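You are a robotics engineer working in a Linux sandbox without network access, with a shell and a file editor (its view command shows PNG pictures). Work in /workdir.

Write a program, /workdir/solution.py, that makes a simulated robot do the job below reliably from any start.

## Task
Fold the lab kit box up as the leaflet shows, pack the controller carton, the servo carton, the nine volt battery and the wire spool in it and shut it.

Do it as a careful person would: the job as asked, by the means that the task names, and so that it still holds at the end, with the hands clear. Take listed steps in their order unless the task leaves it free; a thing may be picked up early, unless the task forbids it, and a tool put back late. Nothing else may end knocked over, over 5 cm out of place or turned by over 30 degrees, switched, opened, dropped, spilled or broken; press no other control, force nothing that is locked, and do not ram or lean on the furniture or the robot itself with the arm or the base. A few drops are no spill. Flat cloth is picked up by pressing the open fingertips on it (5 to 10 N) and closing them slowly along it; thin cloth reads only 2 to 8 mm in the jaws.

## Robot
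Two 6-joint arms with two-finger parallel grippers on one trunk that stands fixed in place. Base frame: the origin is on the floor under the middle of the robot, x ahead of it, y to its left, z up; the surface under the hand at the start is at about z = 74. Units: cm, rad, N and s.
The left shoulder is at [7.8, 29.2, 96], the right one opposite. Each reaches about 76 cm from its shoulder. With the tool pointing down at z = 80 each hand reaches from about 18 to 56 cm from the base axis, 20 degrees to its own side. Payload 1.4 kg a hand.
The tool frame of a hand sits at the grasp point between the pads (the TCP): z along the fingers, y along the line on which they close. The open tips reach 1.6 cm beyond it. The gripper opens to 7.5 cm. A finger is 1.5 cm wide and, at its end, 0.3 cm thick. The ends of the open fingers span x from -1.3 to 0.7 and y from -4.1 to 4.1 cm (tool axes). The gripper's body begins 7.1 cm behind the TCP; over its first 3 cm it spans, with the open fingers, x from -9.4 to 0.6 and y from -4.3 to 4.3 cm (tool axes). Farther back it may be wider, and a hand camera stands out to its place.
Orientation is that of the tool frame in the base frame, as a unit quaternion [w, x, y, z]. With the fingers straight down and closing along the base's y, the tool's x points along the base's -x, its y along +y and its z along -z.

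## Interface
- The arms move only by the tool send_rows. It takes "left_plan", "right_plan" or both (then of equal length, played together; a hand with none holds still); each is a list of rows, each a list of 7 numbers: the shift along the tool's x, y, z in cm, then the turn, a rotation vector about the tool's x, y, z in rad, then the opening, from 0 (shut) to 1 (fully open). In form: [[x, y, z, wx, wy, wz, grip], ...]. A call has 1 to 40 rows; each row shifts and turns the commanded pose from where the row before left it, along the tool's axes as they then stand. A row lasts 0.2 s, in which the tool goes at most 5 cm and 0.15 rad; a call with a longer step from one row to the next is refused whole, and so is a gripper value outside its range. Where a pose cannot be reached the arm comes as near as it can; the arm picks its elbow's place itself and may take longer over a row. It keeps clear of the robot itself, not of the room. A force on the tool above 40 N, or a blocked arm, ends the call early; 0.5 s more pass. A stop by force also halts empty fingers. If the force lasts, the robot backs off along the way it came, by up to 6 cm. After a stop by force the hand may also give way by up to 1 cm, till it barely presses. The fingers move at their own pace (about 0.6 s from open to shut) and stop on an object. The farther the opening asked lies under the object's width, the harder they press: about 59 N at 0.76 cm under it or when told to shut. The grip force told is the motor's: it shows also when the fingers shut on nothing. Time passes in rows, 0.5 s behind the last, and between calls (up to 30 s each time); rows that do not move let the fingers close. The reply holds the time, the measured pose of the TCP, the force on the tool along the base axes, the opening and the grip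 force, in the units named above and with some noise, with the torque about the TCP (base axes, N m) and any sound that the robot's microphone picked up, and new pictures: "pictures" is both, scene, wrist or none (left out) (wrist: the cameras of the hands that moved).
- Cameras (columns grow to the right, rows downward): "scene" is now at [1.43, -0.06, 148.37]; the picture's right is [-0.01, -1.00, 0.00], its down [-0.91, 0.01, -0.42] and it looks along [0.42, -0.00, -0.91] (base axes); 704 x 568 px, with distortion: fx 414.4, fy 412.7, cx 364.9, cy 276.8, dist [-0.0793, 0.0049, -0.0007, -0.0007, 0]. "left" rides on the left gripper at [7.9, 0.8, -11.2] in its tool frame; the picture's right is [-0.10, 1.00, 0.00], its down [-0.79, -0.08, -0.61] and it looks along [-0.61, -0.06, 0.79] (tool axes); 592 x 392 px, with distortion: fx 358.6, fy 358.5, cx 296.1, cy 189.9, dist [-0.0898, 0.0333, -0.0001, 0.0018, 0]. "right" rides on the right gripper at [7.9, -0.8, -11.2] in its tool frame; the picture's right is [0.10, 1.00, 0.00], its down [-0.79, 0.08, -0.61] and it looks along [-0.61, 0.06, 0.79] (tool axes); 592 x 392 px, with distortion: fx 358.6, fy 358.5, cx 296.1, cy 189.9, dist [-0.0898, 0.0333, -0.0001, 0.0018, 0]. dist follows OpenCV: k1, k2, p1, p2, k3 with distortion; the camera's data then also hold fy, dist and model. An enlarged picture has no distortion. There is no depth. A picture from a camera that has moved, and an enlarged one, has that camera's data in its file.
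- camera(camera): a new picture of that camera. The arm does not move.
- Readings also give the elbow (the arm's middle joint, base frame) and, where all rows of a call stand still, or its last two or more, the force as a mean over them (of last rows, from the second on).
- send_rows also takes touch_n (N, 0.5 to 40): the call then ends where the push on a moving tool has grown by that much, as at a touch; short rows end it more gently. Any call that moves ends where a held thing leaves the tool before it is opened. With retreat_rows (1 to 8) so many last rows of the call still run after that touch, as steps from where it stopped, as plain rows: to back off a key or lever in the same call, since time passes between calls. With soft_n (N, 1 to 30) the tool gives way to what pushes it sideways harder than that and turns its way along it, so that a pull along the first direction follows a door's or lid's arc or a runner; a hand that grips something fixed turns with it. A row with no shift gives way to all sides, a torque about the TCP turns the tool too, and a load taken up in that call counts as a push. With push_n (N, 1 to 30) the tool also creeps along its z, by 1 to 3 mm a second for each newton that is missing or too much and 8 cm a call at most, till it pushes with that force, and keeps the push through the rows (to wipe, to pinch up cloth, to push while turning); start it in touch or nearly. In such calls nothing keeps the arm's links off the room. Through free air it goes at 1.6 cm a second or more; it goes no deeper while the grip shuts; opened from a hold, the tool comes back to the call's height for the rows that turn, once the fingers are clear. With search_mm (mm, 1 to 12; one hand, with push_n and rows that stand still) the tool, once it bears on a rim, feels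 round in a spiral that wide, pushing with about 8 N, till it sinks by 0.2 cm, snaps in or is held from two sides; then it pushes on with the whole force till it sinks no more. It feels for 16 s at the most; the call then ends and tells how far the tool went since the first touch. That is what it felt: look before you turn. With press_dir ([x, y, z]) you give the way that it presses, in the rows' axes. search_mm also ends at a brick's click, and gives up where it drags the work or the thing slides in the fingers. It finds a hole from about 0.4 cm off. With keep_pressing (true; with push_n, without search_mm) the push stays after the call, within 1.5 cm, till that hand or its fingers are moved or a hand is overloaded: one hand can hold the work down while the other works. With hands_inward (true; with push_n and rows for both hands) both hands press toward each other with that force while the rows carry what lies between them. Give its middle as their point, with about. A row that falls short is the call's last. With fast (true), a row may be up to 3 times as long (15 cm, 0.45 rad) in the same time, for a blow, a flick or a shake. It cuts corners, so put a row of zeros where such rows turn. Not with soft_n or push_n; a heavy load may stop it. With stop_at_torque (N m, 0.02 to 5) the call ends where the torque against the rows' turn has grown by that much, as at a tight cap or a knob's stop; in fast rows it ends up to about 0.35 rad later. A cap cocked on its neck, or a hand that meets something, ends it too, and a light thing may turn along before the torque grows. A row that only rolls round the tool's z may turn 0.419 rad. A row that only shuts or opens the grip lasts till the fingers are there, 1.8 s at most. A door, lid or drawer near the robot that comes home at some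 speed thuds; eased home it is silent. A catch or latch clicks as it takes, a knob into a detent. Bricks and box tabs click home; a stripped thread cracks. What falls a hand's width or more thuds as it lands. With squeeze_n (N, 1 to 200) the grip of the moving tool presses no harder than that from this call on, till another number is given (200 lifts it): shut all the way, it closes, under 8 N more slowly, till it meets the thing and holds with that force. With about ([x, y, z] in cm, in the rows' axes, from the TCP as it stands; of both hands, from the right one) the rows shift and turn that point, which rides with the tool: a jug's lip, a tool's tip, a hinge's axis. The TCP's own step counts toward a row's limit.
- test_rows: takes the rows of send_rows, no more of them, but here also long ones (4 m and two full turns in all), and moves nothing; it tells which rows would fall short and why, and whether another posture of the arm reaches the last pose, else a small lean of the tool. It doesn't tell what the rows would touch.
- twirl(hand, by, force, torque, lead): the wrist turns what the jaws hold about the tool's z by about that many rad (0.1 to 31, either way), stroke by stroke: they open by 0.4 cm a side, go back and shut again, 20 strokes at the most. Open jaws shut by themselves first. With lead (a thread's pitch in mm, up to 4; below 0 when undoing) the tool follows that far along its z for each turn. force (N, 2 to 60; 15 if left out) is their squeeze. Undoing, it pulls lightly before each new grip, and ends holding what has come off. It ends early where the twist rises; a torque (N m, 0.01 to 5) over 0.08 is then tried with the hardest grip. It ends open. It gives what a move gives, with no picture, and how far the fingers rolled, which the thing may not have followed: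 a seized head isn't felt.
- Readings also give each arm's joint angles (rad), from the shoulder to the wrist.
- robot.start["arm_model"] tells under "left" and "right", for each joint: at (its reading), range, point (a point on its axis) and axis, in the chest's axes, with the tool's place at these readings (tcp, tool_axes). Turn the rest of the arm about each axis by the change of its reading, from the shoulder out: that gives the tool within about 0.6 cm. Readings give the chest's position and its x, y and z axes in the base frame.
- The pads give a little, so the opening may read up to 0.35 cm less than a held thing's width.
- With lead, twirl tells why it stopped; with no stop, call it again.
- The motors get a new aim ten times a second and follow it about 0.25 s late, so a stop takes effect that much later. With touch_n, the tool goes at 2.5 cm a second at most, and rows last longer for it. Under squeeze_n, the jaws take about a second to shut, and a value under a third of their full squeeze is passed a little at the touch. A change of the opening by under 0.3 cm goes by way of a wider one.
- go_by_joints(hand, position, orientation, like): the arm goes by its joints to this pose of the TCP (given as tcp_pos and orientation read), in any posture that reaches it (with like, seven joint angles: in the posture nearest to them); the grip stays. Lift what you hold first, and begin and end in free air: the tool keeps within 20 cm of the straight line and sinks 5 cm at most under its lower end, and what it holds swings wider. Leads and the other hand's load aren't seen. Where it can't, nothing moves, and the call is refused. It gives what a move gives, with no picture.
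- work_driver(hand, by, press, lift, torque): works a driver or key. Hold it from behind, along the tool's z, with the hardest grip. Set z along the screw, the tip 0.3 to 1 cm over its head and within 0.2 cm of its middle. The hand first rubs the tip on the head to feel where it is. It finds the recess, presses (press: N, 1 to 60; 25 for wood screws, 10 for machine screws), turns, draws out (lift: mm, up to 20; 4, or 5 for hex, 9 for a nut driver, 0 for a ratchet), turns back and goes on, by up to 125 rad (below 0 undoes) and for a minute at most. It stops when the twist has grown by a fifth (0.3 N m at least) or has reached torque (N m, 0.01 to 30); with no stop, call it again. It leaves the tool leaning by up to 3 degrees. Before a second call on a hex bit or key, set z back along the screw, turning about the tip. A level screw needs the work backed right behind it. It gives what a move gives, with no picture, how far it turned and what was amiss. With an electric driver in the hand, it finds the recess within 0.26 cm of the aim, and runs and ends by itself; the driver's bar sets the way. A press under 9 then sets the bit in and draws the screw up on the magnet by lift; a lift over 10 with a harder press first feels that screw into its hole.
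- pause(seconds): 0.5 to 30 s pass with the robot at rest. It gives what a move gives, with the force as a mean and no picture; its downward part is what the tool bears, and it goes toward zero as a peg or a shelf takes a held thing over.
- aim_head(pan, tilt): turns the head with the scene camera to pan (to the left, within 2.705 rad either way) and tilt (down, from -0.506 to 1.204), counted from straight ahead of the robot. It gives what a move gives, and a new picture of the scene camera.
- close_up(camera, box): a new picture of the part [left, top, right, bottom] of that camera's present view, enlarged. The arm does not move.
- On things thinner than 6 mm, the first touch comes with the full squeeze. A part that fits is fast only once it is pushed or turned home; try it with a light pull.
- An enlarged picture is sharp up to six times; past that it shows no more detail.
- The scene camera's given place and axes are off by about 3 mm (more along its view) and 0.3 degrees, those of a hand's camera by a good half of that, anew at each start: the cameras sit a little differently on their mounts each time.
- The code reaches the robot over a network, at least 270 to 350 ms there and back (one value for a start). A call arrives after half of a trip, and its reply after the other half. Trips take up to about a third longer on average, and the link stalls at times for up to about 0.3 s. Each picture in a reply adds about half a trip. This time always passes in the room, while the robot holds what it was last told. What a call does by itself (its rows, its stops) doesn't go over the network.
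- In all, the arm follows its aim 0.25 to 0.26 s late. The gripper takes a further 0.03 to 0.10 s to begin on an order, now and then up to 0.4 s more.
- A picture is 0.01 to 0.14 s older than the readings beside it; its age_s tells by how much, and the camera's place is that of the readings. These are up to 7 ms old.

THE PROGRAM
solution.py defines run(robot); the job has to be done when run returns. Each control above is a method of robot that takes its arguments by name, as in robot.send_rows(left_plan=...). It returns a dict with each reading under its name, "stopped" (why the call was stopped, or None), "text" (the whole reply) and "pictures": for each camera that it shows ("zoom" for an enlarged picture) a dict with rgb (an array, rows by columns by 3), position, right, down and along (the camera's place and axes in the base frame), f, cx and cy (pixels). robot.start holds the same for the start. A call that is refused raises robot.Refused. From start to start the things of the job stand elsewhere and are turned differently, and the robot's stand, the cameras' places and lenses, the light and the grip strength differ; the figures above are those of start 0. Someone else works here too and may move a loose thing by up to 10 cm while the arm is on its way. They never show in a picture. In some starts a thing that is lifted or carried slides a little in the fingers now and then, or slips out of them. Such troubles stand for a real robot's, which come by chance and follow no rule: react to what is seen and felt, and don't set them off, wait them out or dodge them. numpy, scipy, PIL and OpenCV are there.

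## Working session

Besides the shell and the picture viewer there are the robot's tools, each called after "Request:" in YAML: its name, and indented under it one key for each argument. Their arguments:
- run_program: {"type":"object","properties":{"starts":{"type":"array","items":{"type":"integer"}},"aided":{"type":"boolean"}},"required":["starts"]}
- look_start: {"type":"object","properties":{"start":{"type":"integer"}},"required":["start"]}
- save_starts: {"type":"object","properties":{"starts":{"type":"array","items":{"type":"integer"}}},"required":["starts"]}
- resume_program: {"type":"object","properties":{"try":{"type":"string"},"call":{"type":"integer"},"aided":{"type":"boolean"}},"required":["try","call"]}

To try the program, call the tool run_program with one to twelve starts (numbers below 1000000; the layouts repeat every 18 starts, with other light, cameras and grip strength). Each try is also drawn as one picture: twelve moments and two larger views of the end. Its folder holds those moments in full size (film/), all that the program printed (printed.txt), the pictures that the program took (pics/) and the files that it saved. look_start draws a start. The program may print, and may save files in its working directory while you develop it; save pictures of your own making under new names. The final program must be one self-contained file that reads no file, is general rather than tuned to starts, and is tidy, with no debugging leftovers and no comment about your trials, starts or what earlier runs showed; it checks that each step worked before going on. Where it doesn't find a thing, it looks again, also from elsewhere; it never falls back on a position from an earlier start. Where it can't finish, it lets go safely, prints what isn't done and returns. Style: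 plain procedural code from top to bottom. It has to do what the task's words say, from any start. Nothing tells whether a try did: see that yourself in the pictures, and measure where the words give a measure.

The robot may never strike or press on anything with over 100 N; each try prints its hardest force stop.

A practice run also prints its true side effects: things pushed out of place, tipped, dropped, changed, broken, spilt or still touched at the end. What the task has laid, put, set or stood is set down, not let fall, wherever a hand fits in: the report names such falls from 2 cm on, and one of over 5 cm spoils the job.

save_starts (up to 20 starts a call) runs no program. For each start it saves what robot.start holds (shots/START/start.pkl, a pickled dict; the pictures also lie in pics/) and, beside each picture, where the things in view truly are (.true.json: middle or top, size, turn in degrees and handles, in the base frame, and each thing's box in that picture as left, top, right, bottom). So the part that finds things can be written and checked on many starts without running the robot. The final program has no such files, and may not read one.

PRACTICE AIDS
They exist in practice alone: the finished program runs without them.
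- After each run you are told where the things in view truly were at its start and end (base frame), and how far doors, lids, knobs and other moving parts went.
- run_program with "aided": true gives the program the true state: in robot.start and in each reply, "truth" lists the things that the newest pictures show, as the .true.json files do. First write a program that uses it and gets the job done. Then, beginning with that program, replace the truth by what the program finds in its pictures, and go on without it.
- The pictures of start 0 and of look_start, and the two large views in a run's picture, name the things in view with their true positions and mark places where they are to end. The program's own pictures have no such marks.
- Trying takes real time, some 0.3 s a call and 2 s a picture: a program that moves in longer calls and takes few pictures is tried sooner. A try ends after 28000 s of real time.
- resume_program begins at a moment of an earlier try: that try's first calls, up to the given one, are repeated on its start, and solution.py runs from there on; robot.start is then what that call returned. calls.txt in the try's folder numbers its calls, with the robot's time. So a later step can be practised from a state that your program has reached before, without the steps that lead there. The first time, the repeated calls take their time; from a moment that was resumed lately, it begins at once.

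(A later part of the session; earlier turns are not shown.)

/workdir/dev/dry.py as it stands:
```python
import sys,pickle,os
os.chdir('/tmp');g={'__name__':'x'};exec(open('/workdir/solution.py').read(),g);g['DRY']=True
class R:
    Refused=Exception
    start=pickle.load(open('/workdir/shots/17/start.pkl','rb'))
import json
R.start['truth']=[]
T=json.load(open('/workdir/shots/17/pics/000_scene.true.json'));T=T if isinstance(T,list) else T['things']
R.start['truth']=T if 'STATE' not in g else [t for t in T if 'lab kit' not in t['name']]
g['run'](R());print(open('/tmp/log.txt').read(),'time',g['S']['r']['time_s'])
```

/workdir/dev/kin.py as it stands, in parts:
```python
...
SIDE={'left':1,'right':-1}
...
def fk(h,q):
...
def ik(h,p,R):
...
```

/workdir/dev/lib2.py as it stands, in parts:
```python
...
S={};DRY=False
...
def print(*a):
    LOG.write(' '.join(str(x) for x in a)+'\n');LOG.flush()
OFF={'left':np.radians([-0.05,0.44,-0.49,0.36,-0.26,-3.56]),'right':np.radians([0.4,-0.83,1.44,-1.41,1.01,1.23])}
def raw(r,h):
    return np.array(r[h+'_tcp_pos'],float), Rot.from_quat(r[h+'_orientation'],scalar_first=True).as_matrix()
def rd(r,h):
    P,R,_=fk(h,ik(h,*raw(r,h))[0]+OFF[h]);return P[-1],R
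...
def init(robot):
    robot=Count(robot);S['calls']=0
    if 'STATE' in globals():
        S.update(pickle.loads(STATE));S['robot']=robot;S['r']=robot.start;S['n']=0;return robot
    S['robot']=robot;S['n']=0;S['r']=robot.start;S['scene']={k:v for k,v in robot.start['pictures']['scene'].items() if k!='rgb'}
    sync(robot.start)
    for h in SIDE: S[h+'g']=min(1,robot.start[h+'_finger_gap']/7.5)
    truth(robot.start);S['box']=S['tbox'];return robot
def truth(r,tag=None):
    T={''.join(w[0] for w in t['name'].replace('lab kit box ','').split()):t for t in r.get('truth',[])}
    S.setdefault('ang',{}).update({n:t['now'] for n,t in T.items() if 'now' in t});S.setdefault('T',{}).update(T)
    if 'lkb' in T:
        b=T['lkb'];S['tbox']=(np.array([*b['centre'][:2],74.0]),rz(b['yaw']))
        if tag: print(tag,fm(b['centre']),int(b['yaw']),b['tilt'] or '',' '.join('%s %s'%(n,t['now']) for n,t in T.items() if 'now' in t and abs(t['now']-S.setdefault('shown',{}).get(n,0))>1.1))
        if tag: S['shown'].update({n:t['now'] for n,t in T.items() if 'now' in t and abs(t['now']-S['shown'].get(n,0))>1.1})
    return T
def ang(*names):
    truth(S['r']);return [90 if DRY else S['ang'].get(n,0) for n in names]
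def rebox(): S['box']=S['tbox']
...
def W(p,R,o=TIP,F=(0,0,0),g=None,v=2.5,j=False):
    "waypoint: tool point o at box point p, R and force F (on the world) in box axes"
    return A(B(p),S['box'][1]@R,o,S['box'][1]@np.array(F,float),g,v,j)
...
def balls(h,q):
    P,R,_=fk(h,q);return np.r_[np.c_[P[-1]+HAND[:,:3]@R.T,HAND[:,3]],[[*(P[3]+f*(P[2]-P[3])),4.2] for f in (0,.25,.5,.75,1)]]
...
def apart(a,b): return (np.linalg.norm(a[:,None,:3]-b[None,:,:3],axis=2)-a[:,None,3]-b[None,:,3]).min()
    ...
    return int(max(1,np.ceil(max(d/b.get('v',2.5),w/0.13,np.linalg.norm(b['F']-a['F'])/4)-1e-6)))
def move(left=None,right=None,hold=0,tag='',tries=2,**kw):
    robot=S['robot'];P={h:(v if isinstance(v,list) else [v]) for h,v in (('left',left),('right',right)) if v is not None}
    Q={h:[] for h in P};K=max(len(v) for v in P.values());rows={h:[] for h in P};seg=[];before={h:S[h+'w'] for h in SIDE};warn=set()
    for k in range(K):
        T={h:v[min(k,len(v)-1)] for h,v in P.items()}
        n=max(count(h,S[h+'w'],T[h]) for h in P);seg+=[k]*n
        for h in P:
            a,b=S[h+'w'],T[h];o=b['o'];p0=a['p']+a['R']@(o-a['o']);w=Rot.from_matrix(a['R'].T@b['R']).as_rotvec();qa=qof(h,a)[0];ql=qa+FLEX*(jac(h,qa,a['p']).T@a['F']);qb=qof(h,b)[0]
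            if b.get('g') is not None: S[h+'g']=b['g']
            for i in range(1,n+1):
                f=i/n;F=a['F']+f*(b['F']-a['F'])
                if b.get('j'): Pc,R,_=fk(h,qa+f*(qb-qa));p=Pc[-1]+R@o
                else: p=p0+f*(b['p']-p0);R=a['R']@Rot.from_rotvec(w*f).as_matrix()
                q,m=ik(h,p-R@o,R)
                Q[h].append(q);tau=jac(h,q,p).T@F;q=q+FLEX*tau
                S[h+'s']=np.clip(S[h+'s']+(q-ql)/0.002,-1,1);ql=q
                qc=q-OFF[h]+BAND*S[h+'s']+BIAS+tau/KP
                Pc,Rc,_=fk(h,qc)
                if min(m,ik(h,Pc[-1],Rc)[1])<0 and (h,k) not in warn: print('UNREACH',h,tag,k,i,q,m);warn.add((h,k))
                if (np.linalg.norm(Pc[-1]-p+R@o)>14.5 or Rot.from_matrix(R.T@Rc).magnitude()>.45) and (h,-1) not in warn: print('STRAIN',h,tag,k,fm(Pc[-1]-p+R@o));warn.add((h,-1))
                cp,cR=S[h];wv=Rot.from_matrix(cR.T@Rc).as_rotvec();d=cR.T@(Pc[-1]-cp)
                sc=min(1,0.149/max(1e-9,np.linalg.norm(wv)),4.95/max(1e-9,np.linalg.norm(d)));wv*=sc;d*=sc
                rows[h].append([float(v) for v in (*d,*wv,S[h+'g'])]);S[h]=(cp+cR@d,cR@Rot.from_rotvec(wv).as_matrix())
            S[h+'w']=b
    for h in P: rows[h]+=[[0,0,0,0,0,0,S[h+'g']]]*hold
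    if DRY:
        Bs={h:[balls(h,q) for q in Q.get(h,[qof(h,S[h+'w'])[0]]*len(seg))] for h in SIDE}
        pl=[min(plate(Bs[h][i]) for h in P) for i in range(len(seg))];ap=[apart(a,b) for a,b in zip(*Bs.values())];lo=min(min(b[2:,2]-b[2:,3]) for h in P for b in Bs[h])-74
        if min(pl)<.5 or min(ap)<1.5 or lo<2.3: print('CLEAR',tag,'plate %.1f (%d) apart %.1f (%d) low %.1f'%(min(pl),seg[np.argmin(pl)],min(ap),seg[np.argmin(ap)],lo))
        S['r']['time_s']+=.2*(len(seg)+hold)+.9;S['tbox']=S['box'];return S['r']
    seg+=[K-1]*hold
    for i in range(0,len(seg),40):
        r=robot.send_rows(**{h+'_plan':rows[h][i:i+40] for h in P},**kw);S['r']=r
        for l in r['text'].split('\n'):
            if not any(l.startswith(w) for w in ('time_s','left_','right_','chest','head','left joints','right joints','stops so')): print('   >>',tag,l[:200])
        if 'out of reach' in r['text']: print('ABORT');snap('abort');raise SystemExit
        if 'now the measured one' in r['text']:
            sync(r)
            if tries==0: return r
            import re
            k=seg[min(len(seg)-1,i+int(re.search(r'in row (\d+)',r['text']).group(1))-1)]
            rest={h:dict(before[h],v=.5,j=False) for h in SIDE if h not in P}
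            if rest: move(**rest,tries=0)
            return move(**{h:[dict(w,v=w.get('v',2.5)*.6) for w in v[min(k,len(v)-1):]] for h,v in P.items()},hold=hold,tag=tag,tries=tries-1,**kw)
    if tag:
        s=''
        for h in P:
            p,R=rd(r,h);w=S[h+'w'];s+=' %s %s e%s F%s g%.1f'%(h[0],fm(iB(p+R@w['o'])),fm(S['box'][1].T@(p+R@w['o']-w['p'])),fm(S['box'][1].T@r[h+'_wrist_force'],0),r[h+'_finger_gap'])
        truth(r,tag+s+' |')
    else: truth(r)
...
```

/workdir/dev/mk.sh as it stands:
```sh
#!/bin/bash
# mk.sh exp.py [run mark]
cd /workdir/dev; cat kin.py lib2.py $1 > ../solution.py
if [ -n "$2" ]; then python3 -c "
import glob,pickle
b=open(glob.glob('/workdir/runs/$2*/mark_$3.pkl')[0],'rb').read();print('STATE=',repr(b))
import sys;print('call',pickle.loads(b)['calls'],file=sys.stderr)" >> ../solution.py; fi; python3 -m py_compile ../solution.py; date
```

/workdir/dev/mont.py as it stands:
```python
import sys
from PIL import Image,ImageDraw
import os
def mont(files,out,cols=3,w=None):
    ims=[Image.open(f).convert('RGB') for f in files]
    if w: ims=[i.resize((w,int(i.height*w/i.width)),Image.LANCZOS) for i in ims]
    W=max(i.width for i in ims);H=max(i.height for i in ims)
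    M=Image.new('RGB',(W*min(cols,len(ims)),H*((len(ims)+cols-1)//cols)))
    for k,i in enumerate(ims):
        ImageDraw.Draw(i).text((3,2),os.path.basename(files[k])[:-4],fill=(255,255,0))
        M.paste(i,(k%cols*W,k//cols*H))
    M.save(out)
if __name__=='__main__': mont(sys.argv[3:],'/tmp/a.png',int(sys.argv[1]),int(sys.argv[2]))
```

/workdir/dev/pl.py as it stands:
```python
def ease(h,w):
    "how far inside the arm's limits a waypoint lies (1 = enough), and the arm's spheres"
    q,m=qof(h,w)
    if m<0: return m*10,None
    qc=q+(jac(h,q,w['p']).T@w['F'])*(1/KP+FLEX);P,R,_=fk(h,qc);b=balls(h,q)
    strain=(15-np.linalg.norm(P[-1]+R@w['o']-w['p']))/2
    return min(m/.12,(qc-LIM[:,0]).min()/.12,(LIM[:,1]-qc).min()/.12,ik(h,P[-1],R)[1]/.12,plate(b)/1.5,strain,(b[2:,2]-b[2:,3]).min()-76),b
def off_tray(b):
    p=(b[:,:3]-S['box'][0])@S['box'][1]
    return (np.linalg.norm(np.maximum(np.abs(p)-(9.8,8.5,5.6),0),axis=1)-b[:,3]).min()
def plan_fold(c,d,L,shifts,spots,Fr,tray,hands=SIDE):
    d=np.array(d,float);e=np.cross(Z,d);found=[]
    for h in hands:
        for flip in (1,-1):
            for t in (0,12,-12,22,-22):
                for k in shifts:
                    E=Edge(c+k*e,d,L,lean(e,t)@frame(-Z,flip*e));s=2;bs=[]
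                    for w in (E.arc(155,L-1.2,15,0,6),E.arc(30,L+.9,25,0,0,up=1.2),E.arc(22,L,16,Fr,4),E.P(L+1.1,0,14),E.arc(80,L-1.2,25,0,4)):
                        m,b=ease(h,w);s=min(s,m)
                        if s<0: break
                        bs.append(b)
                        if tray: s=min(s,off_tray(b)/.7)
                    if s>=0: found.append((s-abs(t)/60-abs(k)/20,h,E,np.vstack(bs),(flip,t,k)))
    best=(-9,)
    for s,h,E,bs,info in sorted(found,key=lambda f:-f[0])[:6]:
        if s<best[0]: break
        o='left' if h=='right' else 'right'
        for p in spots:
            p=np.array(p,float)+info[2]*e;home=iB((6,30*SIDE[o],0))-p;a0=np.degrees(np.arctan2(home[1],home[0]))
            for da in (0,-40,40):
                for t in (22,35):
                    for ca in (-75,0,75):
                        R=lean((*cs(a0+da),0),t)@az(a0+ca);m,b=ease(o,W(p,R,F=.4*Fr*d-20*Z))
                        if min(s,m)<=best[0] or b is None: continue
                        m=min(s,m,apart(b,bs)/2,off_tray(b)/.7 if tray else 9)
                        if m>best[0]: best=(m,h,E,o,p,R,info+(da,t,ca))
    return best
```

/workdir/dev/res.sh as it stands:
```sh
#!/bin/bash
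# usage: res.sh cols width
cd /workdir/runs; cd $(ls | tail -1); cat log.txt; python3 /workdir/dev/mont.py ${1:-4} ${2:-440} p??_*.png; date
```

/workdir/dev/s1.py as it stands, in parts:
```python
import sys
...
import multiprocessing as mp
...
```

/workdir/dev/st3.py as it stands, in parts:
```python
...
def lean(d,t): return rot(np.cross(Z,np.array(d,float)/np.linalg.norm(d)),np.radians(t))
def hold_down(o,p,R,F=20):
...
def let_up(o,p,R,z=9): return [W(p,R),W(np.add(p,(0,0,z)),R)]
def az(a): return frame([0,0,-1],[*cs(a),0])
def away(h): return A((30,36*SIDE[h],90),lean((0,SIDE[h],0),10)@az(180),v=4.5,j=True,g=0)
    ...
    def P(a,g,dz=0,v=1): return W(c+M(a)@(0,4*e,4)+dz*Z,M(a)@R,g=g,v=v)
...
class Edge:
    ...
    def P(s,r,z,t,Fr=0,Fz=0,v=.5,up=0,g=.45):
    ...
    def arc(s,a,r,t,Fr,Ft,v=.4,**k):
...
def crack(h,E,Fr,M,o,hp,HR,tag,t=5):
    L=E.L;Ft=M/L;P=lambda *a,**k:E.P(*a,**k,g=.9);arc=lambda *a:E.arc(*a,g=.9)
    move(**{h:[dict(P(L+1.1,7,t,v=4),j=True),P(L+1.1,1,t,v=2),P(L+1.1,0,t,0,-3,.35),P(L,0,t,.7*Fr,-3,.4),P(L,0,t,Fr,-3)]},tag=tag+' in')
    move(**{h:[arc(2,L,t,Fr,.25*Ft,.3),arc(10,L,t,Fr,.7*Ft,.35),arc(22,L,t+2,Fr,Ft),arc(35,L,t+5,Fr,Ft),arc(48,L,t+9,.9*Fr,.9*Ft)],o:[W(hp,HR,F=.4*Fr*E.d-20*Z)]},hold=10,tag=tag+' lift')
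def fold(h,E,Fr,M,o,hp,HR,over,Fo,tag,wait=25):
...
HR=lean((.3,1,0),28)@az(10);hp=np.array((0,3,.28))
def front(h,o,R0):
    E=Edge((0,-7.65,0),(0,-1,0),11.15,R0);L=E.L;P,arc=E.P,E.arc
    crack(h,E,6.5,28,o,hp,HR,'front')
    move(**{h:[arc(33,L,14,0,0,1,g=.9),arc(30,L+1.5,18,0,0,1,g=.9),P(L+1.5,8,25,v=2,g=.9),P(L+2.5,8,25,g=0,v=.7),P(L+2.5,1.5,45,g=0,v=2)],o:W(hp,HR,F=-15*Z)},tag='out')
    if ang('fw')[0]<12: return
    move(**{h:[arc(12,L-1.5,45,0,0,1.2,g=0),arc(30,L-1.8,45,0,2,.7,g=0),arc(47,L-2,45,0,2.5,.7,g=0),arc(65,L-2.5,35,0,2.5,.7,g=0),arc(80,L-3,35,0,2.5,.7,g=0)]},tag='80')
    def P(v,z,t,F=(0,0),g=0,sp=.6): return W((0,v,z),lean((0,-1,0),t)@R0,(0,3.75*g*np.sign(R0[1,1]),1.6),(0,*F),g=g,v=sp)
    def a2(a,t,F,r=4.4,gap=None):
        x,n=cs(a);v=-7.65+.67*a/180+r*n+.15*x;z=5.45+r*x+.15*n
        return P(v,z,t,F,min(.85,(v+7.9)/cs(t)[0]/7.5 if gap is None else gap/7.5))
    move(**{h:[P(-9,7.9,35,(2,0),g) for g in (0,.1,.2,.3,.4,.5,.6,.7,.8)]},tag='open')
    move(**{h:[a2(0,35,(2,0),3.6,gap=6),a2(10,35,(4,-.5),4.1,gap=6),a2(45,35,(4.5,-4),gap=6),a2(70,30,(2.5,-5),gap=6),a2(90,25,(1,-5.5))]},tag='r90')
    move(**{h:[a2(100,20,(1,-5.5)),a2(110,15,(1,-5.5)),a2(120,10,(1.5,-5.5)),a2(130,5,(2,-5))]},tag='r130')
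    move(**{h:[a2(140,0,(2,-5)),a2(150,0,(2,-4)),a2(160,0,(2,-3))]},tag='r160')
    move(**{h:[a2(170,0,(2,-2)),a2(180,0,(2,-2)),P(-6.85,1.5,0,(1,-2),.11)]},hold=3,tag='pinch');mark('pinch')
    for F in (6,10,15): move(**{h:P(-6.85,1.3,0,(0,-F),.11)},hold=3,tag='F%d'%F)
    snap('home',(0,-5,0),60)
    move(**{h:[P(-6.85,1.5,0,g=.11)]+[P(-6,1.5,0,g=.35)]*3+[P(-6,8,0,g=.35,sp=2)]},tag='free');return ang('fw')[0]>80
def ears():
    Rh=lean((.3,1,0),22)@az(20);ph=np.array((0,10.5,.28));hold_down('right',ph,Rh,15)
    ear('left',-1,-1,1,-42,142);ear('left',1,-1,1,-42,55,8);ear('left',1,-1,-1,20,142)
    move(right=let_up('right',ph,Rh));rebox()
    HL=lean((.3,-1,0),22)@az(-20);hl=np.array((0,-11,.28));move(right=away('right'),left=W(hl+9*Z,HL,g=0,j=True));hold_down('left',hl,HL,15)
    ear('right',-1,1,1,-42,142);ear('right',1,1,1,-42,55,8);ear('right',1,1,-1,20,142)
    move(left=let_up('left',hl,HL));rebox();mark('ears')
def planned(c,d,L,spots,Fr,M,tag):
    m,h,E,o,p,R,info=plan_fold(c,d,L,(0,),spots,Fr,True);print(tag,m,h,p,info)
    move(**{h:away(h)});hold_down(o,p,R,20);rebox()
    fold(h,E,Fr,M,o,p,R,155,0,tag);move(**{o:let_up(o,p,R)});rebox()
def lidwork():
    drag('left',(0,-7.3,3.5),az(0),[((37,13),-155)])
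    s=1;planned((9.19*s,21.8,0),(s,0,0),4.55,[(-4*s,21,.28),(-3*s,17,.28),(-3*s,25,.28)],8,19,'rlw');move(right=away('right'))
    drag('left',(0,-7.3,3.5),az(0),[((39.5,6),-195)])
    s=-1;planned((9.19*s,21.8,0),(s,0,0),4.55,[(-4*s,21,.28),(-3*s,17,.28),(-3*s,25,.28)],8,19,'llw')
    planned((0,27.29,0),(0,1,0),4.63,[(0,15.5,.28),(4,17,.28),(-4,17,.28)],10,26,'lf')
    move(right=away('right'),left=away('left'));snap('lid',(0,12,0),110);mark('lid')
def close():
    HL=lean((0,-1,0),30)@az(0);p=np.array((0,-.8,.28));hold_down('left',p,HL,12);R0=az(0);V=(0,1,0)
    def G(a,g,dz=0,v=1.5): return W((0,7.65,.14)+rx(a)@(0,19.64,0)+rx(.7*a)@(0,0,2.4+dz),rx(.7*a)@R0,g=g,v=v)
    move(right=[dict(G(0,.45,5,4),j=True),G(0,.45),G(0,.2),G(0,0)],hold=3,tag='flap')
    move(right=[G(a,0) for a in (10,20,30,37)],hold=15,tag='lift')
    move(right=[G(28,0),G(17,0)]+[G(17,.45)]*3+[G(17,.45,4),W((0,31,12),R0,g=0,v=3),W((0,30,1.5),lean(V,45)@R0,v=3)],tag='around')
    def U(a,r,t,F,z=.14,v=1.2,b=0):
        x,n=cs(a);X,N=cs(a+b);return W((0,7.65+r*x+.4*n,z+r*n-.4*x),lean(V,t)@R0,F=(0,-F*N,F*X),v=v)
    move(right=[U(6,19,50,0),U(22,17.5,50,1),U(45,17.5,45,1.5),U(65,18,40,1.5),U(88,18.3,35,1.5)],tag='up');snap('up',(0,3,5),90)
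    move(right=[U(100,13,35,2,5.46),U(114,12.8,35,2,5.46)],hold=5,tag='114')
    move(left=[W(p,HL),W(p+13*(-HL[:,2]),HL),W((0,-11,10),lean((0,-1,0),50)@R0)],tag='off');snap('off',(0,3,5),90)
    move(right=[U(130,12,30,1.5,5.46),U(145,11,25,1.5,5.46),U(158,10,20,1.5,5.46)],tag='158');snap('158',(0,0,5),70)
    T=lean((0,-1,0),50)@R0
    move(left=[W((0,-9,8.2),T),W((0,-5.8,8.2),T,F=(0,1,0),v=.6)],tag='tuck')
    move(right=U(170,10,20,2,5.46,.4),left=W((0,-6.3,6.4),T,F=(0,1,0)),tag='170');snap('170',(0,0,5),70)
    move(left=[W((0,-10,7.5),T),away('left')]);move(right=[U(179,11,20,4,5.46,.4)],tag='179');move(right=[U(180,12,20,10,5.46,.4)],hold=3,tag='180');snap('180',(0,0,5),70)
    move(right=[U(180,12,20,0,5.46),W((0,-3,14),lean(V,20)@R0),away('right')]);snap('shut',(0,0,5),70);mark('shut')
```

```bash
cd /workdir/dev; python3 - <<'EOF'
s=open('lib2.py').read()
s=s.replace("    Q={h:[] for h in P};","    Qc={h:[] for h in P};Q={h:[] for h in P};").replace("                Pc,Rc,_=fk(h,qc)\n","                Pc,Rc,_=fk(h,qc);Qc[h].append(qc+OFF[h]*0)\n")
s=s.replace("        if min(pl)<.5 or","        Cs={h:[balls(h,q) for q in Qc.get(h,[ik(h,*S[h])[0]]*len(seg))] for h in SIDE};cp=[apart(a,b) for a,b in zip(*Cs.values())]\n        if min(cp)<6.5: print('NEAR',tag,'%.1f (%d)'%(min(cp),seg[np.argmin(cp)]))\n        if min(pl)<.5 or")
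# retry always restores both hands
old=s[s.index("            rest={h:dict(before"):s.index("    if tag:\n        s=''")]
new='''            todo={h:[dict(w,v=w.get('v',2.5)*.8) for w in P[h][min(k,len(P[h])-1):]] if h in P else [dict(before[h],v=1,j=False)] for h in SIDE}
            return move(**todo,hold=hold,tag=tag,tries=tries-1,**kw)
'''
s=s.replace(old,new).replace("tries=2,","tries=4,")
open('lib2.py','w').write(s)
s=open('pl.py').read()
s=s.replace("b=balls(h,q)\n","b=balls(h,q);bc=balls(h,qc)\n").replace("min()-76),b\n","min()-76),np.stack([b,bc])\n").replace("    p=(b[:,:3]-S","    b=b[0];p=(b[:,:3]-S").replace("np.vstack(bs)","np.concatenate(bs,1)").replace("apart(b,bs)/2,","apart(b[0],bs[0])/2,(apart(b[1],bs[1])-5)/2,").replace("for t in (22,35)","for t in (12,24,35)").replace("E.arc(22,L,16,Fr,4),E.P(L+1.1,0,14)","E.arc(22,L,7,Fr,4,g=.9),E.P(L,0,5,Fr,-3,g=.9),E.P(L+1.1,0,5,g=.9)").replace("E.arc(155,L-1.2,15,0,6)","E.arc(155,L-1.2,15,0,4)").replace("-20*Z","-17*Z")
open('pl.py','w').write(s)
s=open('st3.py').read()
s=s.replace("E.d-20*Z","E.d-17*Z").replace("hold_down(o,p,R,20);rebox()\n    fold","hold_down(o,p,R,17);rebox()\n    fold").replace("F=-15*Z","F=-12*Z")
a=s.index("    for F in (6,10,15)");b=s.index("def ears")
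s=s[:a]+'''    move(**{h:[P(-6.85,1.5,0,g=.11)]+[P(-6,1.5,0,g=.35)]*3+[P(-6,8,0,g=.35,sp=2)]},tag='free');return ang('fw')[0]>80
def seat(h,u):
    R=az(90)
    move(**{h:[W((u,-7.2,8),R,g=0,j=True),W((u,-7.2,6.3),R),W((u,-7.2,5.6),R,F=(0,0,-4),v=.4)]},tag='seat')
    for F in (10,16,24): r=move(**{h:W((u,-7.2,5.6),R,F=(0,0,-F))},hold=2,tag='F%d'%F)
    move(**{h:[W((u,-7.2,5.6),R),W((u,-7.2,9),R)]},tag='off')
'''+s[b:]
s=s.replace("[(-4*s,21,.28),(-3*s,17,.28),(-3*s,25,.28)]","[(-4.5*s,21,.28),(-4*s,16,.28),(-4*s,25,.28)]")
open('st3.py','w').write(s)
EOF
cat st3.py pl.py - > e24.py <<'EOF'
def run(robot):
    robot=init(robot);truth(robot.start);rebox()
    if DRY: hold_down('right',hp,HR,20);front('left','right',az(0));move(right=let_up('right',hp,HR)+[away('right')])
    seat('left',0)
    lidwork();close()
EOF
./mk.sh e24.py 040 front; python3 dry.py
```

```text
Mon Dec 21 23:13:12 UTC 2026
MARK pinch 140
NEAR  5.5 (1)
UNREACH left seat 0 13 [0.45 0.42 1.9  0.82 1.57 2.02] 0.03712367161791574
UNREACH left seat 1 1 [0.45 0.46 1.93 0.75 1.57 2.02] 0.03712367161791574
UNREACH left seat 2 1 [0.45 0.46 1.94 0.74 1.57 2.02] 0.03712367161791574
UNREACH left F10 0 1 [0.45 0.47 1.94 0.73 1.57 2.02] 0.03712367161791574
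UNREACH left F16 0 1 [0.45 0.47 1.94 0.73 1.58 2.02] 0.03712367161791574
UNREACH left F24 0 1 [0.45 0.48 1.94 0.73 1.58 2.02] 0.03712367161791574
UNREACH left off 0 1 [0.45 0.48 1.94 0.73 1.58 2.02] 0.03712367161791574
UNREACH left off 1 1 [0.45 0.44 1.91 0.79 1.57 2.02] 0.03712367161791574
rlw 0.0192322339596096 right [-4.   16.    0.28] (-1, 0, 0, -40, 24, 0)
NEAR rlw in 5.9 (4)
NEAR rlw lift 4.3 (1)
llw 1.6333333333333333 right [ 4.   16.    0.28] (-1, -22, 0, -40, 24, -75)
lf 1.5158052655425962 right [ 0.   15.5   0.28] (-1, 0, 0, 0, 24, 75)
MARK lid 140
NEAR off 6.0 (1)
NEAR tuck 2.9 (1)
NEAR 170 2.9 (0)
NEAR  5.4 (0)
MARK shut 140
 time 248.6call 140
```

```bash
cd /workdir/dev; sed -i 's/\[(-4\*s,21,.28),(-3\*s,17,.28),(-3\*s,25,.28)\]/[(-4.5*s,21,.28),(-4.5*s,17,.28),(-4.5*s,25,.28)]/; s/^G=.*/G=[(x,y,yaw) for yaw in (-105,-120,-135,-150,-165,-180,-195,-210) for x in (33,36,40,44,48) for y in (-2,6,13,20)]/; s/>=2 or .*: print/>=2: print/' s1.py; OMP_NUM_THREADS=1 python3 s1.py | awk '{printf "%s | ", $0; if (NR%3==0) print ""}'
```

```text
(33, -2, -105) 1.5r 0.2l - | (33, 6, -105) 1.2r 1.6l - | (33, 13, -105) 0.7r 1.6l - | 
(36, 6, -105) 0.9r 0.5l - | (36, 13, -105) 0.7r 1.2l - | (33, -2, -135) 0.8r - 0.0r | 
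(33, 6, -135) 1.0r - 0.3r | (33, -2, -150) 0.1r - 1.5r | (33, 6, -150) 0.8r - 1.7r | 
(33, 13, -150) 0.3r - 1.6r | (36, 6, -150) 0.8r - 1.6r | (36, 13, -150) 0.3r - 1.5r | 
(40, 13, -150) 0.4r - 1.4r | (33, -2, -165) 0.3r - 1.8r | (33, 6, -165) 0.3r - 1.8r | 
(33, 20, -165) 0.1r - 1.6r | (36, 6, -165) 0.3r - 1.8r | (40, 6, -165) 0.1r - 1.8r | 
(33, -2, -180) - 0.9r 1.5r | (33, 6, -180) - 1.0r 1.5r | (33, 13, -180) - 0.8r 1.5r | 
(36, 6, -180) - 0.2r 1.5r | (36, 13, -180) - 0.2r 1.7r | (33, -2, -195) - 0.1r 1.0r | 
(33, 6, -195) - 0.2r 0.9r | (33, 13, -195) - 0.1r 0.6r | (33, 20, -195) - 0.1r 0.4r | 
(36, -2, -195) - 1.6r 1.0r | (36, 6, -195) - 1.6r 1.0r | (36, 13, -195) - 1.6r 1.0r | 
(36, 20, -195) - 1.6r 1.0r | (40, -2, -195) - 1.2r 1.5r | (40, 6, -195) - 1.6r 1.5r | 
(40, 13, -195) - 1.6r 1.0r | (40, 20, -195) - 0.5r 1.0r | (44, -2, -195) - 0.3r 1.5r | 
(44, 6, -195) - 0.4r 1.5r | (36, -2, -210) - 0.6r 0.4r | (36, 6, -210) - 0.9r 0.4r | 
(36, 13, -210) - 0.5r 0.3r | (36, 20, -210) - 0.2r 0.1r | (40, -2, -210) - 1.8r 1.0r | 
(40, 6, -210) - 1.8r 1.0r | (40, 13, -210) - 1.8r 1.0r | (40, 20, -210) - 1.6r 0.4r | 
(44, -2, -210) - 1.8r 1.0r | (44, 6, -210) 0.1l 1.8r 1.0r | (44, 13, -210) 0.3l 1.7r 1.0r | 
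(44, 20, -210) 0.3l 1.5r 1.0r | (48, -2, -210) - 1.6r 1.3r | (48, 6, -210) 0.3l 1.6r 1.0r | 
(48, 13, -210) 0.3l 1.6r 1.0r | (48, 20, -210) 0.5l 1.6r 1.0r | 73.06045913696289 | 
```

```bash
cd /workdir/dev; python3 - <<'EOF'
s=open('st3.py').read()
s=s.replace("    R=az(90)\n    move(**{h:[W((u,-7.2,8)","    R=az(55)\n    move(**{h:[W((u,-7.2,8)").replace("((37,13),-155)","((35,6),-145)")
s=s.replace("return W((0,7.65+r*x+.4*n","return W((3,7.65+r*x+.4*n").replace("U(145,11,25,1.5,5.46),U(158,10,20,1.5,5.46)","U(145,10.5,30,1.5,5.46),U(158,9,30,1.5,5.46)").replace("U(170,10,20,2","U(170,9,30,2").replace("U(179,11,20","U(179,10.5,25")
s=s.replace("lean((0,-1,0),50)@R0","lean((0,-1,0),55)@R0").replace("W((0,-9,8.2),T),W((0,-5.8,8.2)","W((-2,-9,8.2),T),W((-2,-5.8,8.2)").replace("W((0,-6.3,6.4),T","W((-2,-6.3,6.4),T").replace("W((0,-10,7.5),T)","W((-2,-10,7.5),T)")
open('st3.py','w').write(s)
s=open('e24.py').read();open('e24.py','w').write(open('st3.py').read()+open('pl.py').read()+s[s.index('def run('):])
EOF
./mk.sh e24.py 040 front; python3 dry.py
```

```text
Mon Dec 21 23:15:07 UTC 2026
MARK pinch 140
NEAR  5.5 (1)
rlw 0.9772317173146146 right [-4.   16.    0.28] (-1, 0, 0, -40, 24, 0)
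NEAR rlw lift 6.2 (1)
llw 1.6333333333333333 right [ 4.   16.    0.28] (-1, -22, 0, -40, 24, -75)
lf 1.5158052655425962 right [ 0.   15.5   0.28] (-1, 0, 0, 0, 24, 75)
MARK lid 140
CLEAR up plate -0.7 (0) apart 13.4 (4) low 3.0
NEAR tuck 5.9 (1)
NEAR 170 6.2 (0)
MARK shut 140
 time 246.99999999999997call 140
```

```bash
cd /workdir/dev; sed -i 's/return W((3,7.65+r\*x+.4\*n/return W((3*(z>1),7.65+r*x+.4*n/' st3.py e24.py; ./mk.sh e24.py 040 front; python3 dry.py | grep CLEAR
```

```text
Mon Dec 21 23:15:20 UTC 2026call 140
```

Request:
resume_program:
  try: "040_start17"
  call: 140
  aided: true

```text
start 17: the program ran to its end; ended at 670 s after 61 calls; force stops 1, the hardest at 45 N; side effects: none; picture: runs/041_start17/film.png
truly, at the start (base frame, cm): lab kit box middle [42.3, 5.2, 74.1], turned -85.0 degrees; controller carton middle [34.1, 37.4, 75.0], turned 147.0 degrees; lab kit box inside top [42.5, 5.3, 74.3], turned -85.0 degrees; servo carton middle [45.9, 29.2, 75.0], turned 92.0 degrees; nine volt battery middle [34.3, -15.4, 74.8], turned 24.0 degrees; wire spool middle [43.7, -24.8, 75.0], turned -83.0 degrees; lab kit box right front ear middle [33.2, -7.9, 74.1], turned to -0.0 degrees (shut 90.0, open 0.0); lab kit box right side middle [43.4, -7.0, 74.1], turned to 0.0 degrees (shut 90.0, open 0.0); lab kit box front wall middle [32.0, 4.3, 74.1], turned to -0.0 degrees (shut 90.0, open 0.0); lab kit box wall top middle [29.0, 4.0, 74.1], turned to -0.0 degrees (shut 90.0, open 0.0); lab kit box inner wall middle [26.1, 3.8, 74.1], turned to -0.0 degrees (shut 90.0, open 0.0); lab kit box right back ear middle [53.6, -6.1, 74.1], turned to 0.0 degrees (shut 90.0, open 0.0); lab kit box left front ear middle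 [31.0, 16.6, 74.1], turned to -0.0 degrees (shut 90.0, open 0.0); lab kit box back wall middle [52.6, 6.2, 74.1], turned to -0.0 degrees (shut 90.0, open 0.0); lab kit box left side middle [41.2, 17.5, 74.1], turned to 0.0 degrees (shut 90.0, open 0.0); lab kit box right lid wing middle [63.7, -4.1, 74.1], turned to 0.0 degrees (shut 90.0, open 0.0)
truly, at the end (base frame, cm): lab kit box middle [40.7, 4.4, 74.1], turned 162.0 degrees; controller carton middle [34.1, 37.4, 75.0], turned 147.0 degrees; lab kit box inside top [40.6, 4.2, 74.3], turned 162.0 degrees; servo carton middle [45.9, 29.2, 75.0], turned 92.0 degrees; nine volt battery middle [28.0, -43.2, 74.8], turned 0.0 degrees; wire spool middle [38.3, -43.1, 75.0], turned -179.0 degrees; lab kit box lid flap middle [31.7, -23.7, 74.2], turned to 0.0 degrees (shut 90.0, open 0.0); lab kit box right front ear middle [36.5, 13.4, 76.8], turned to 89.6 degrees (shut 90.0, open 0.0); lab kit box lid middle [34.6, -14.8, 74.2], turned to -0.0 degrees (shut 90.0, open 0.0); lab kit box left lid wing middle [44.5, -18.3, 75.6], turned to 46.4 degrees (shut 90.0, open 0.0); lab kit box wall top middle [42.9, 11.4, 79.4], turned to 91.4 degrees (shut 90.0, open 0.0); lab kit box front wall middle [43.0, 11.7, 76.8], turned to 89.5 degrees (shut 90.0, open 0.0); lab kit box inner wall middle [42.8, 11.0, 76.8], turned to 87.8 degrees (shut 90.0, open 0.0); lab kit box right side middle [31.5, 7.3, 76.8], turned to 90.2 degrees (shut 90.0, open 0.0); lab kit box right lid wing middle [23.8, -11.7, 74.2], turned to 0.3 degrees (shut 90.0, open 0.0); lab kit box left front ear middle [49.3, 9.3, 76.8], turned to 89.6 degrees (shut 90.0, open 0.0)
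truly, parts that move: lab kit box right front ear turns from 90 (shut) to 0 (open) degrees: -0 at the start, -0 to 98.2 on the way, 89.6 at the end; lab kit box right side turns from 90 (shut) to 0 (open) degrees: 0 at the start, 0 to 90.2 on the way, 90.2 at the end; lab kit box front wall turns from 90 (shut) to 0 (open) degrees: -0 at the start, -0 to 90.9 on the way, 89.5 at the end; lab kit box wall top turns from 90 (shut) to 0 (open) degrees: -0 at the start, -0.1 to 98.1 on the way, 91.4 at the end; lab kit box inner wall turns from 90 (shut) to 0 (open) degrees: -0 at the start, -0 to 107.1 on the way, 87.8 at the end; lab kit box right back ear turns from 90 (shut) to 0 (open) degrees: 0 at the start, 0 to 80.5 on the way, 80 at the end; lab kit box left front ear turns from 90 (shut) to 0 (open) degrees: -0 at the start, -0 to 97.9 on the way, 89.6 at the end; lab kit box back wall turns from 90 (shut) to 0 (open) degrees: -0 at the start, -1.2 to 0.2 on the way, 0 at the end
```

```bash
/workdir/dev/res.sh 4 450
```

```text
   >> seat heard: click, click
seat l (-0.2,-6.3,5.3) e(-0.2,0.9,-0.3) F(-1,0,10) g0.0 | (37.1,3.9,74.2) -180  wt 80.9 iw 98.2
F10 l (-0.2,-6.4,5.1) e(-0.2,0.8,-0.5) F(2,-1,16) g0.0 | (37.1,3.9,74.2) -180  wt 86.7 iw 92.5
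F16 l (-0.2,-6.4,5.0) e(-0.2,0.8,-0.6) F(3,-1,21) g0.0 | (37.1,3.9,74.2) -180  wt 93.9 iw 85.3 fw 90.5
F24 l (0.1,-6.5,4.5) e(0.1,0.7,-1.1) F(1,-2,28) g0.0 | (37.1,3.9,74.1) -180  
off l (-0.1,-6.2,7.9) e(-0.1,1.0,-1.1) F(-0,-1,-2) g0.0 | (37.0,4.0,74.2) -180  
take l (-0.1,-6.3,2.5) e(-0.1,1.0,-1.0) F(-1,-1,2) g0.9 | (37.0,3.0,74.2) -180  iw 86.9
drag l (0.2,-6.2,2.6) e(0.2,1.1,-1.0) F(-2,3,0) g0.9 | (35.2,4.7,74.3) -146 1 bw -1.2
drop l (0.5,-6.5,8.3) e(0.5,0.8,-1.2) F(2,-3,-3) g3.0 | (35.2,4.7,74.2) -146  wt 92.5
rlw 0.9909016236837402 right [-4.   16.    0.28] (-1, 0, 0, -40, 24, 0)
rlw in r (12.7,22.8,-0.0) e(-1.0,1.0,-0.0) F(9,0,5) g6.8 | (35.2,4.5,74.2) -144  
rlw lift l (-3.5,16.4,-0.1) e(0.5,0.4,-0.3) F(-4,-1,21) g0.0 r (7.5,23.8,4.5) e(-4.8,2.0,1.1) F(-2,1,-0) g6.8 | (35.2,4.5,74.2) -144  
rlw out l (-3.8,16.5,0.1) e(0.2,0.5,-0.1) F(1,-3,15) g0.0 r (15.6,22.2,2.1) e(1.5,0.4,-0.4) F(-1,-0,2) g3.4 | (35.2,4.5,74.2) -144  
rlw up r (8.2,23.1,4.4) e(-1.7,1.3,1.0) F(4,-2,-0) g3.4 | (35.2,4.5,74.2) -144  
rlw over r (7.0,22.7,0.7) e(0.8,0.9,-1.0) F(2,-0,0) g3.4 | (35.2,4.5,74.2) -144  
rlw rel r (12.6,22.0,7.6) e(1.4,0.2,-0.4) F(-1,-1,-3) g3.4 | (35.2,4.5,74.2) -144  
take l (0.4,-6.8,2.3) e(0.4,0.5,-1.2) F(0,-2,1) g0.9 | (35.5,4.0,74.1) -144  bw -0.0
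drag l (-0.3,-6.7,2.6) e(-0.3,0.6,-1.0) F(7,-1,0) g0.9 | (40.0,5.1,74.4) 165 1 
drop l (-0.2,-6.7,8.6) e(-0.2,0.6,-0.9) F(-1,-0,-2) g3.0 | (40.0,5.1,74.2) 165  
llw 1.6333333333333333 right [ 4.   16.    0.28] (-1, -22, 0, -40, 24, -75)
llw in r (-12.9,23.4,-0.2) e(0.8,1.6,-0.2) F(-12,0,1) g6.8 | (40.0,5.1,74.2) 165  
llw lift l (3.9,16.5,0.1) e(-0.1,0.5,-0.1) F(5,-1,25) g0.0 r (-12.1,24.0,2.2) e(0.2,2.2,-1.2) F(-5,1,1) g6.8 | (40.3,4.8,74.2) 164  llw 31.7
llw out l (4.1,16.7,0.2) e(0.1,0.7,-0.0) F(4,-3,17) g0.0 r (-13.6,23.3,2.0) e(0.5,1.5,-0.5) F(6,3,1) g3.4 | (40.3,4.8,74.2) 164  llw 12.8
llw up r (-10.7,22.9,3.0) e(-0.8,1.1,-0.4) F(-9,0,-0) g3.4 | (40.3,4.8,74.2) 164  llw 57.3
llw over r (-8.8,22.9,1.2) e(-2.5,1.1,-0.5) F(-6,-0,2) g3.4 | (40.3,4.8,74.2) 164  llw 82.5
llw rel r (-10.7,23.5,7.3) e(0.5,1.7,-0.7) F(1,1,-1) g3.4 | (40.5,4.5,74.2) 163  llw 46.5
lf 1.5158052655425962 right [ 0.   15.5   0.28] (-1, 0, 0, 0, 24, 75)
lf in r (0.8,31.5,-0.1) e(0.8,-0.5,-0.1) F(2,9,4) g6.9 | (40.5,4.5,74.2) 163  
lf lift l (0.4,16.3,-0.1) e(0.4,0.8,-0.3) F(3,-6,24) g0.0 r (-0.8,26.8,4.0) e(-0.8,-3.7,0.5) F(-2,-2,-1) g6.8 | (40.5,4.5,74.2) 163  
lf out l (0.2,16.1,0.0) e(0.2,0.6,-0.2) F(3,-3,18) g0.0 r (0.8,33.7,2.4) e(0.8,1.4,-0.2) F(2,-0,3) g3.3 | (40.5,4.5,74.2) 163  
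lf up r (-0.1,27.1,4.2) e(-0.1,-1.0,0.8) F(-0,1,-2) g3.3 | (40.5,4.5,74.2) 163  
lf over r (0.3,24.9,0.8) e(0.3,0.7,-0.9) F(1,2,1) g3.3 | (40.5,4.5,74.2) 163  
lf rel r (0.6,30.3,7.7) e(0.6,1.0,-0.3) F(1,-1,-3) g3.3 | (40.5,4.5,74.2) 163  
  [1 lid] t=610 (40.5,4.4,74.1) 163  
MARK lid 181
flap r (0.8,28.5,2.2) e(0.8,1.2,-0.4) F(0,0,2) g0.0 | (40.6,4.4,74.1) 162  
lift r (0.6,23.2,13.5) e(0.6,0.9,-0.6) F(3,4,-0) g0.0 | (40.6,4.4,74.1) 162  
around r (0.6,31.5,1.2) e(0.6,1.5,-0.3) F(2,-1,3) g0.0 | (40.7,4.4,74.1) 162  
up r (0.3,8.7,17.6) e(0.3,-0.0,-0.8) F(6,2,-2) g0.0 | (40.7,4.4,74.1) 162  
  [2 up] t=639 (40.7,4.4,74.1) 162  
114 r (3.0,2.8,16.0) e(0.0,-0.0,-1.3) F(2,3,-0) g0.0 | (40.7,4.4,74.1) 162  
off l (-0.4,-10.3,9.2) e(-0.4,0.7,-0.8) F(8,4,2) g0.0 | (40.7,4.4,74.1) 162  
  [3 off] t=647 (40.7,4.4,74.1) 162  
158 r (3.3,0.7,7.1) e(0.3,1.2,-2.1) F(-0,-1,2) g0.0 | (40.7,4.4,74.1) 162  
  [4 158] t=650 (40.7,4.4,74.1) 162  
tuck l (-2.2,-4.6,7.2) e(-0.2,1.2,-1.0) F(-7,-3,-2) g0.0 | (40.7,4.4,74.1) 162  
170 l (-2.3,-5.1,5.6) e(-0.3,1.2,-0.8) F(4,1,1) g0.0 r (3.6,0.7,4.8) e(0.6,1.8,-2.6) F(2,4,0) g0.0 | (40.7,4.4,74.1) 162  
  [5 170] t=656 (40.7,4.4,74.1) 162  
179 r (3.6,-0.0,2.4) e(0.6,2.8,-3.6) F(2,5,1) g0.0 | (40.7,4.4,74.1) 162  
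180 r (4.0,0.7,0.4) e(1.0,5.1,-5.4) F(3,4,4) g0.0 | (40.7,4.4,74.1) 162  
  [6 180] t=664 (40.7,4.4,74.1) 162  
  [7 shut] t=669 (40.7,4.4,74.1) 162  
MARK shut 201
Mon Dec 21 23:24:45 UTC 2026
```

View /tmp/a.png

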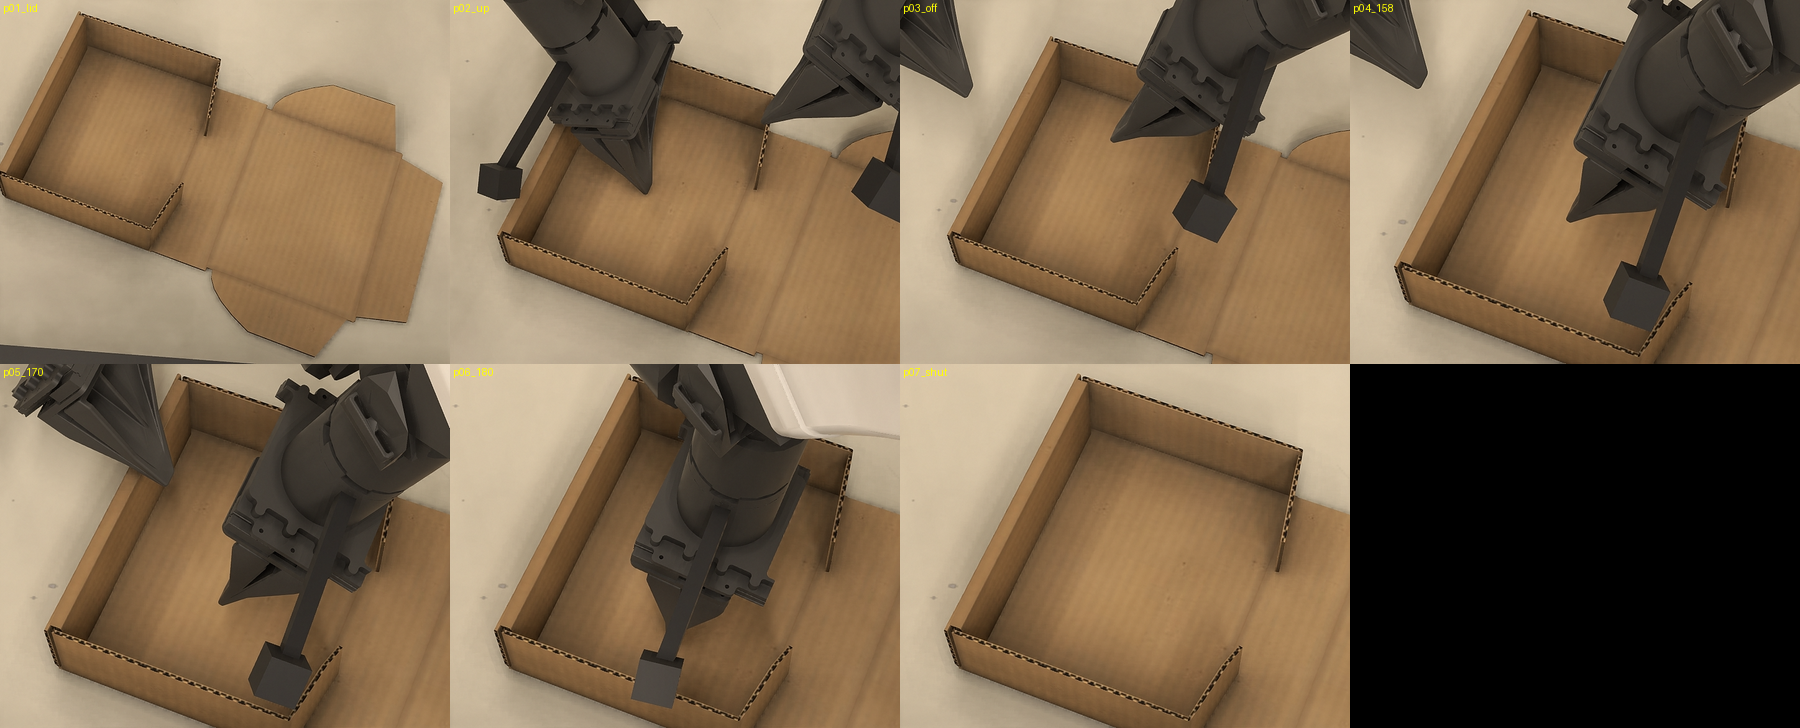

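```bash
cd /workdir/dev; cat >> lib2.py <<'EOF'
def anchor():
    if DRY: return
    for h in SIDE:
        p,R=raw(S['r'],h);p=p+(0,0,1);r=S['robot'].go_by_joints(hand=h,position=p.tolist(),orientation=Rot.from_matrix(R).as_quat(scalar_first=True).tolist(),like=S['r'][h+'_joint angles'])
        S['r']=r;S[h]=(p,R);S[h+'w']=dict(p=rd(r,h)[0],R=rd(r,h)[1],o=np.zeros(3),F=np.zeros(3));print('anchor',raw(r,h)[0]-p,r['time_s'])
EOF
sed -i "s/    seat('left',0)/    anchor();seat('left',0)/; s/for F in (10,16,24)/for F in (10,15)/" e24.py; ./mk.sh e24.py 040 front
```

```text
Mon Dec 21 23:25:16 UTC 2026call 140
```

Request:
resume_program:
  try: "040_start17"
  call: 140
  aided: true

```text
start 17: the program ran to its end; ended at 669 s after 62 calls; force stops 0; side effects: none; picture: runs/042_start17/film.png
truly, at the start (base frame, cm): lab kit box middle [42.3, 5.2, 74.1], turned -85.0 degrees; controller carton middle [34.1, 37.4, 75.0], turned 147.0 degrees; lab kit box inside top [42.5, 5.3, 74.3], turned -85.0 degrees; servo carton middle [45.9, 29.2, 75.0], turned 92.0 degrees; nine volt battery middle [34.3, -15.4, 74.8], turned 24.0 degrees; wire spool middle [43.7, -24.8, 75.0], turned -83.0 degrees; lab kit box right front ear middle [33.2, -7.9, 74.1], turned to -0.0 degrees (shut 90.0, open 0.0); lab kit box right side middle [43.4, -7.0, 74.1], turned to 0.0 degrees (shut 90.0, open 0.0); lab kit box front wall middle [32.0, 4.3, 74.1], turned to -0.0 degrees (shut 90.0, open 0.0); lab kit box wall top middle [29.0, 4.0, 74.1], turned to -0.0 degrees (shut 90.0, open 0.0); lab kit box inner wall middle [26.1, 3.8, 74.1], turned to -0.0 degrees (shut 90.0, open 0.0); lab kit box right back ear middle [53.6, -6.1, 74.1], turned to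 0.0 degrees (shut 90.0, open 0.0); lab kit box left front ear middle [31.0, 16.6, 74.1], turned to -0.0 degrees (shut 90.0, open 0.0); lab kit box back wall middle [52.6, 6.2, 74.1], turned to -0.0 degrees (shut 90.0, open 0.0); lab kit box left side middle [41.2, 17.5, 74.1], turned to 0.0 degrees (shut 90.0, open 0.0); lab kit box right lid wing middle [63.7, -4.1, 74.1], turned to 0.0 degrees (shut 90.0, open 0.0)
truly, at the end (base frame, cm): lab kit box middle [39.7, 5.8, 74.1], turned 165.0 degrees; controller carton middle [34.1, 37.4, 75.0], turned 147.0 degrees; lab kit box inside top [39.7, 5.6, 74.3], turned 165.0 degrees; servo carton middle [45.9, 29.2, 75.0], turned 92.0 degrees; nine volt battery middle [28.0, -43.2, 74.8], turned 0.0 degrees; wire spool middle [38.3, -43.1, 75.0], turned -179.0 degrees; lab kit box lid flap middle [32.0, -22.6, 74.1], turned to 0.0 degrees (shut 90.0, open 0.0); lab kit box right front ear middle [35.2, 14.6, 76.8], turned to 89.6 degrees (shut 90.0, open 0.0); lab kit box wall top middle [41.6, 12.9, 79.5], turned to 86.5 degrees (shut 90.0, open 0.0); lab kit box lid middle [34.4, -13.6, 74.2], turned to -0.0 degrees (shut 90.0, open 0.0); lab kit box front wall middle [41.7, 13.2, 76.8], turned to 89.5 degrees (shut 90.0, open 0.0); lab kit box inner wall middle [41.5, 12.5, 76.9], turned to 92.7 degrees (shut 90.0, open 0.0); lab kit box left lid wing middle [45.2, -16.9, 74.2], turned to 0.1 degrees (shut 90.0, open 0.0); lab kit box right side middle [30.4, 8.3, 76.8], turned to 90.2 degrees (shut 90.0, open 0.0); lab kit box right lid wing middle [23.5, -11.0, 74.2], turned to 0.3 degrees (shut 90.0, open 0.0); lab kit box left front ear middle [48.1, 11.1, 76.8], turned to 89.6 degrees (shut 90.0, open 0.0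)
truly, parts that move: lab kit box right front ear turns from 90 (shut) to 0 (open) degrees: -0 at the start, -0 to 89.6 on the way, 89.6 at the end; lab kit box right side turns from 90 (shut) to 0 (open) degrees: 0 at the start, 0 to 90.2 on the way, 90.2 at the end; lab kit box front wall turns from 90 (shut) to 0 (open) degrees: -0 at the start, -0 to 89.8 on the way, 89.5 at the end; lab kit box wall top turns from 90 (shut) to 0 (open) degrees: -0 at the start, -0 to 88.9 on the way, 86.5 at the end; lab kit box inner wall turns from 90 (shut) to 0 (open) degrees: -0 at the start, -0 to 102.2 on the way, 92.7 at the end; lab kit box right back ear turns from 90 (shut) to 0 (open) degrees: 0 at the start, 0 to 80.4 on the way, 80.1 at the end; lab kit box left front ear turns from 90 (shut) to 0 (open) degrees: -0 at the start, -0 to 89.6 on the way, 89.6 at the end; lab kit box back wall turns from 90 (shut) to 0 (open) degrees: -0 at the start, -0.7 to -0 on the way, 0 at the end
```

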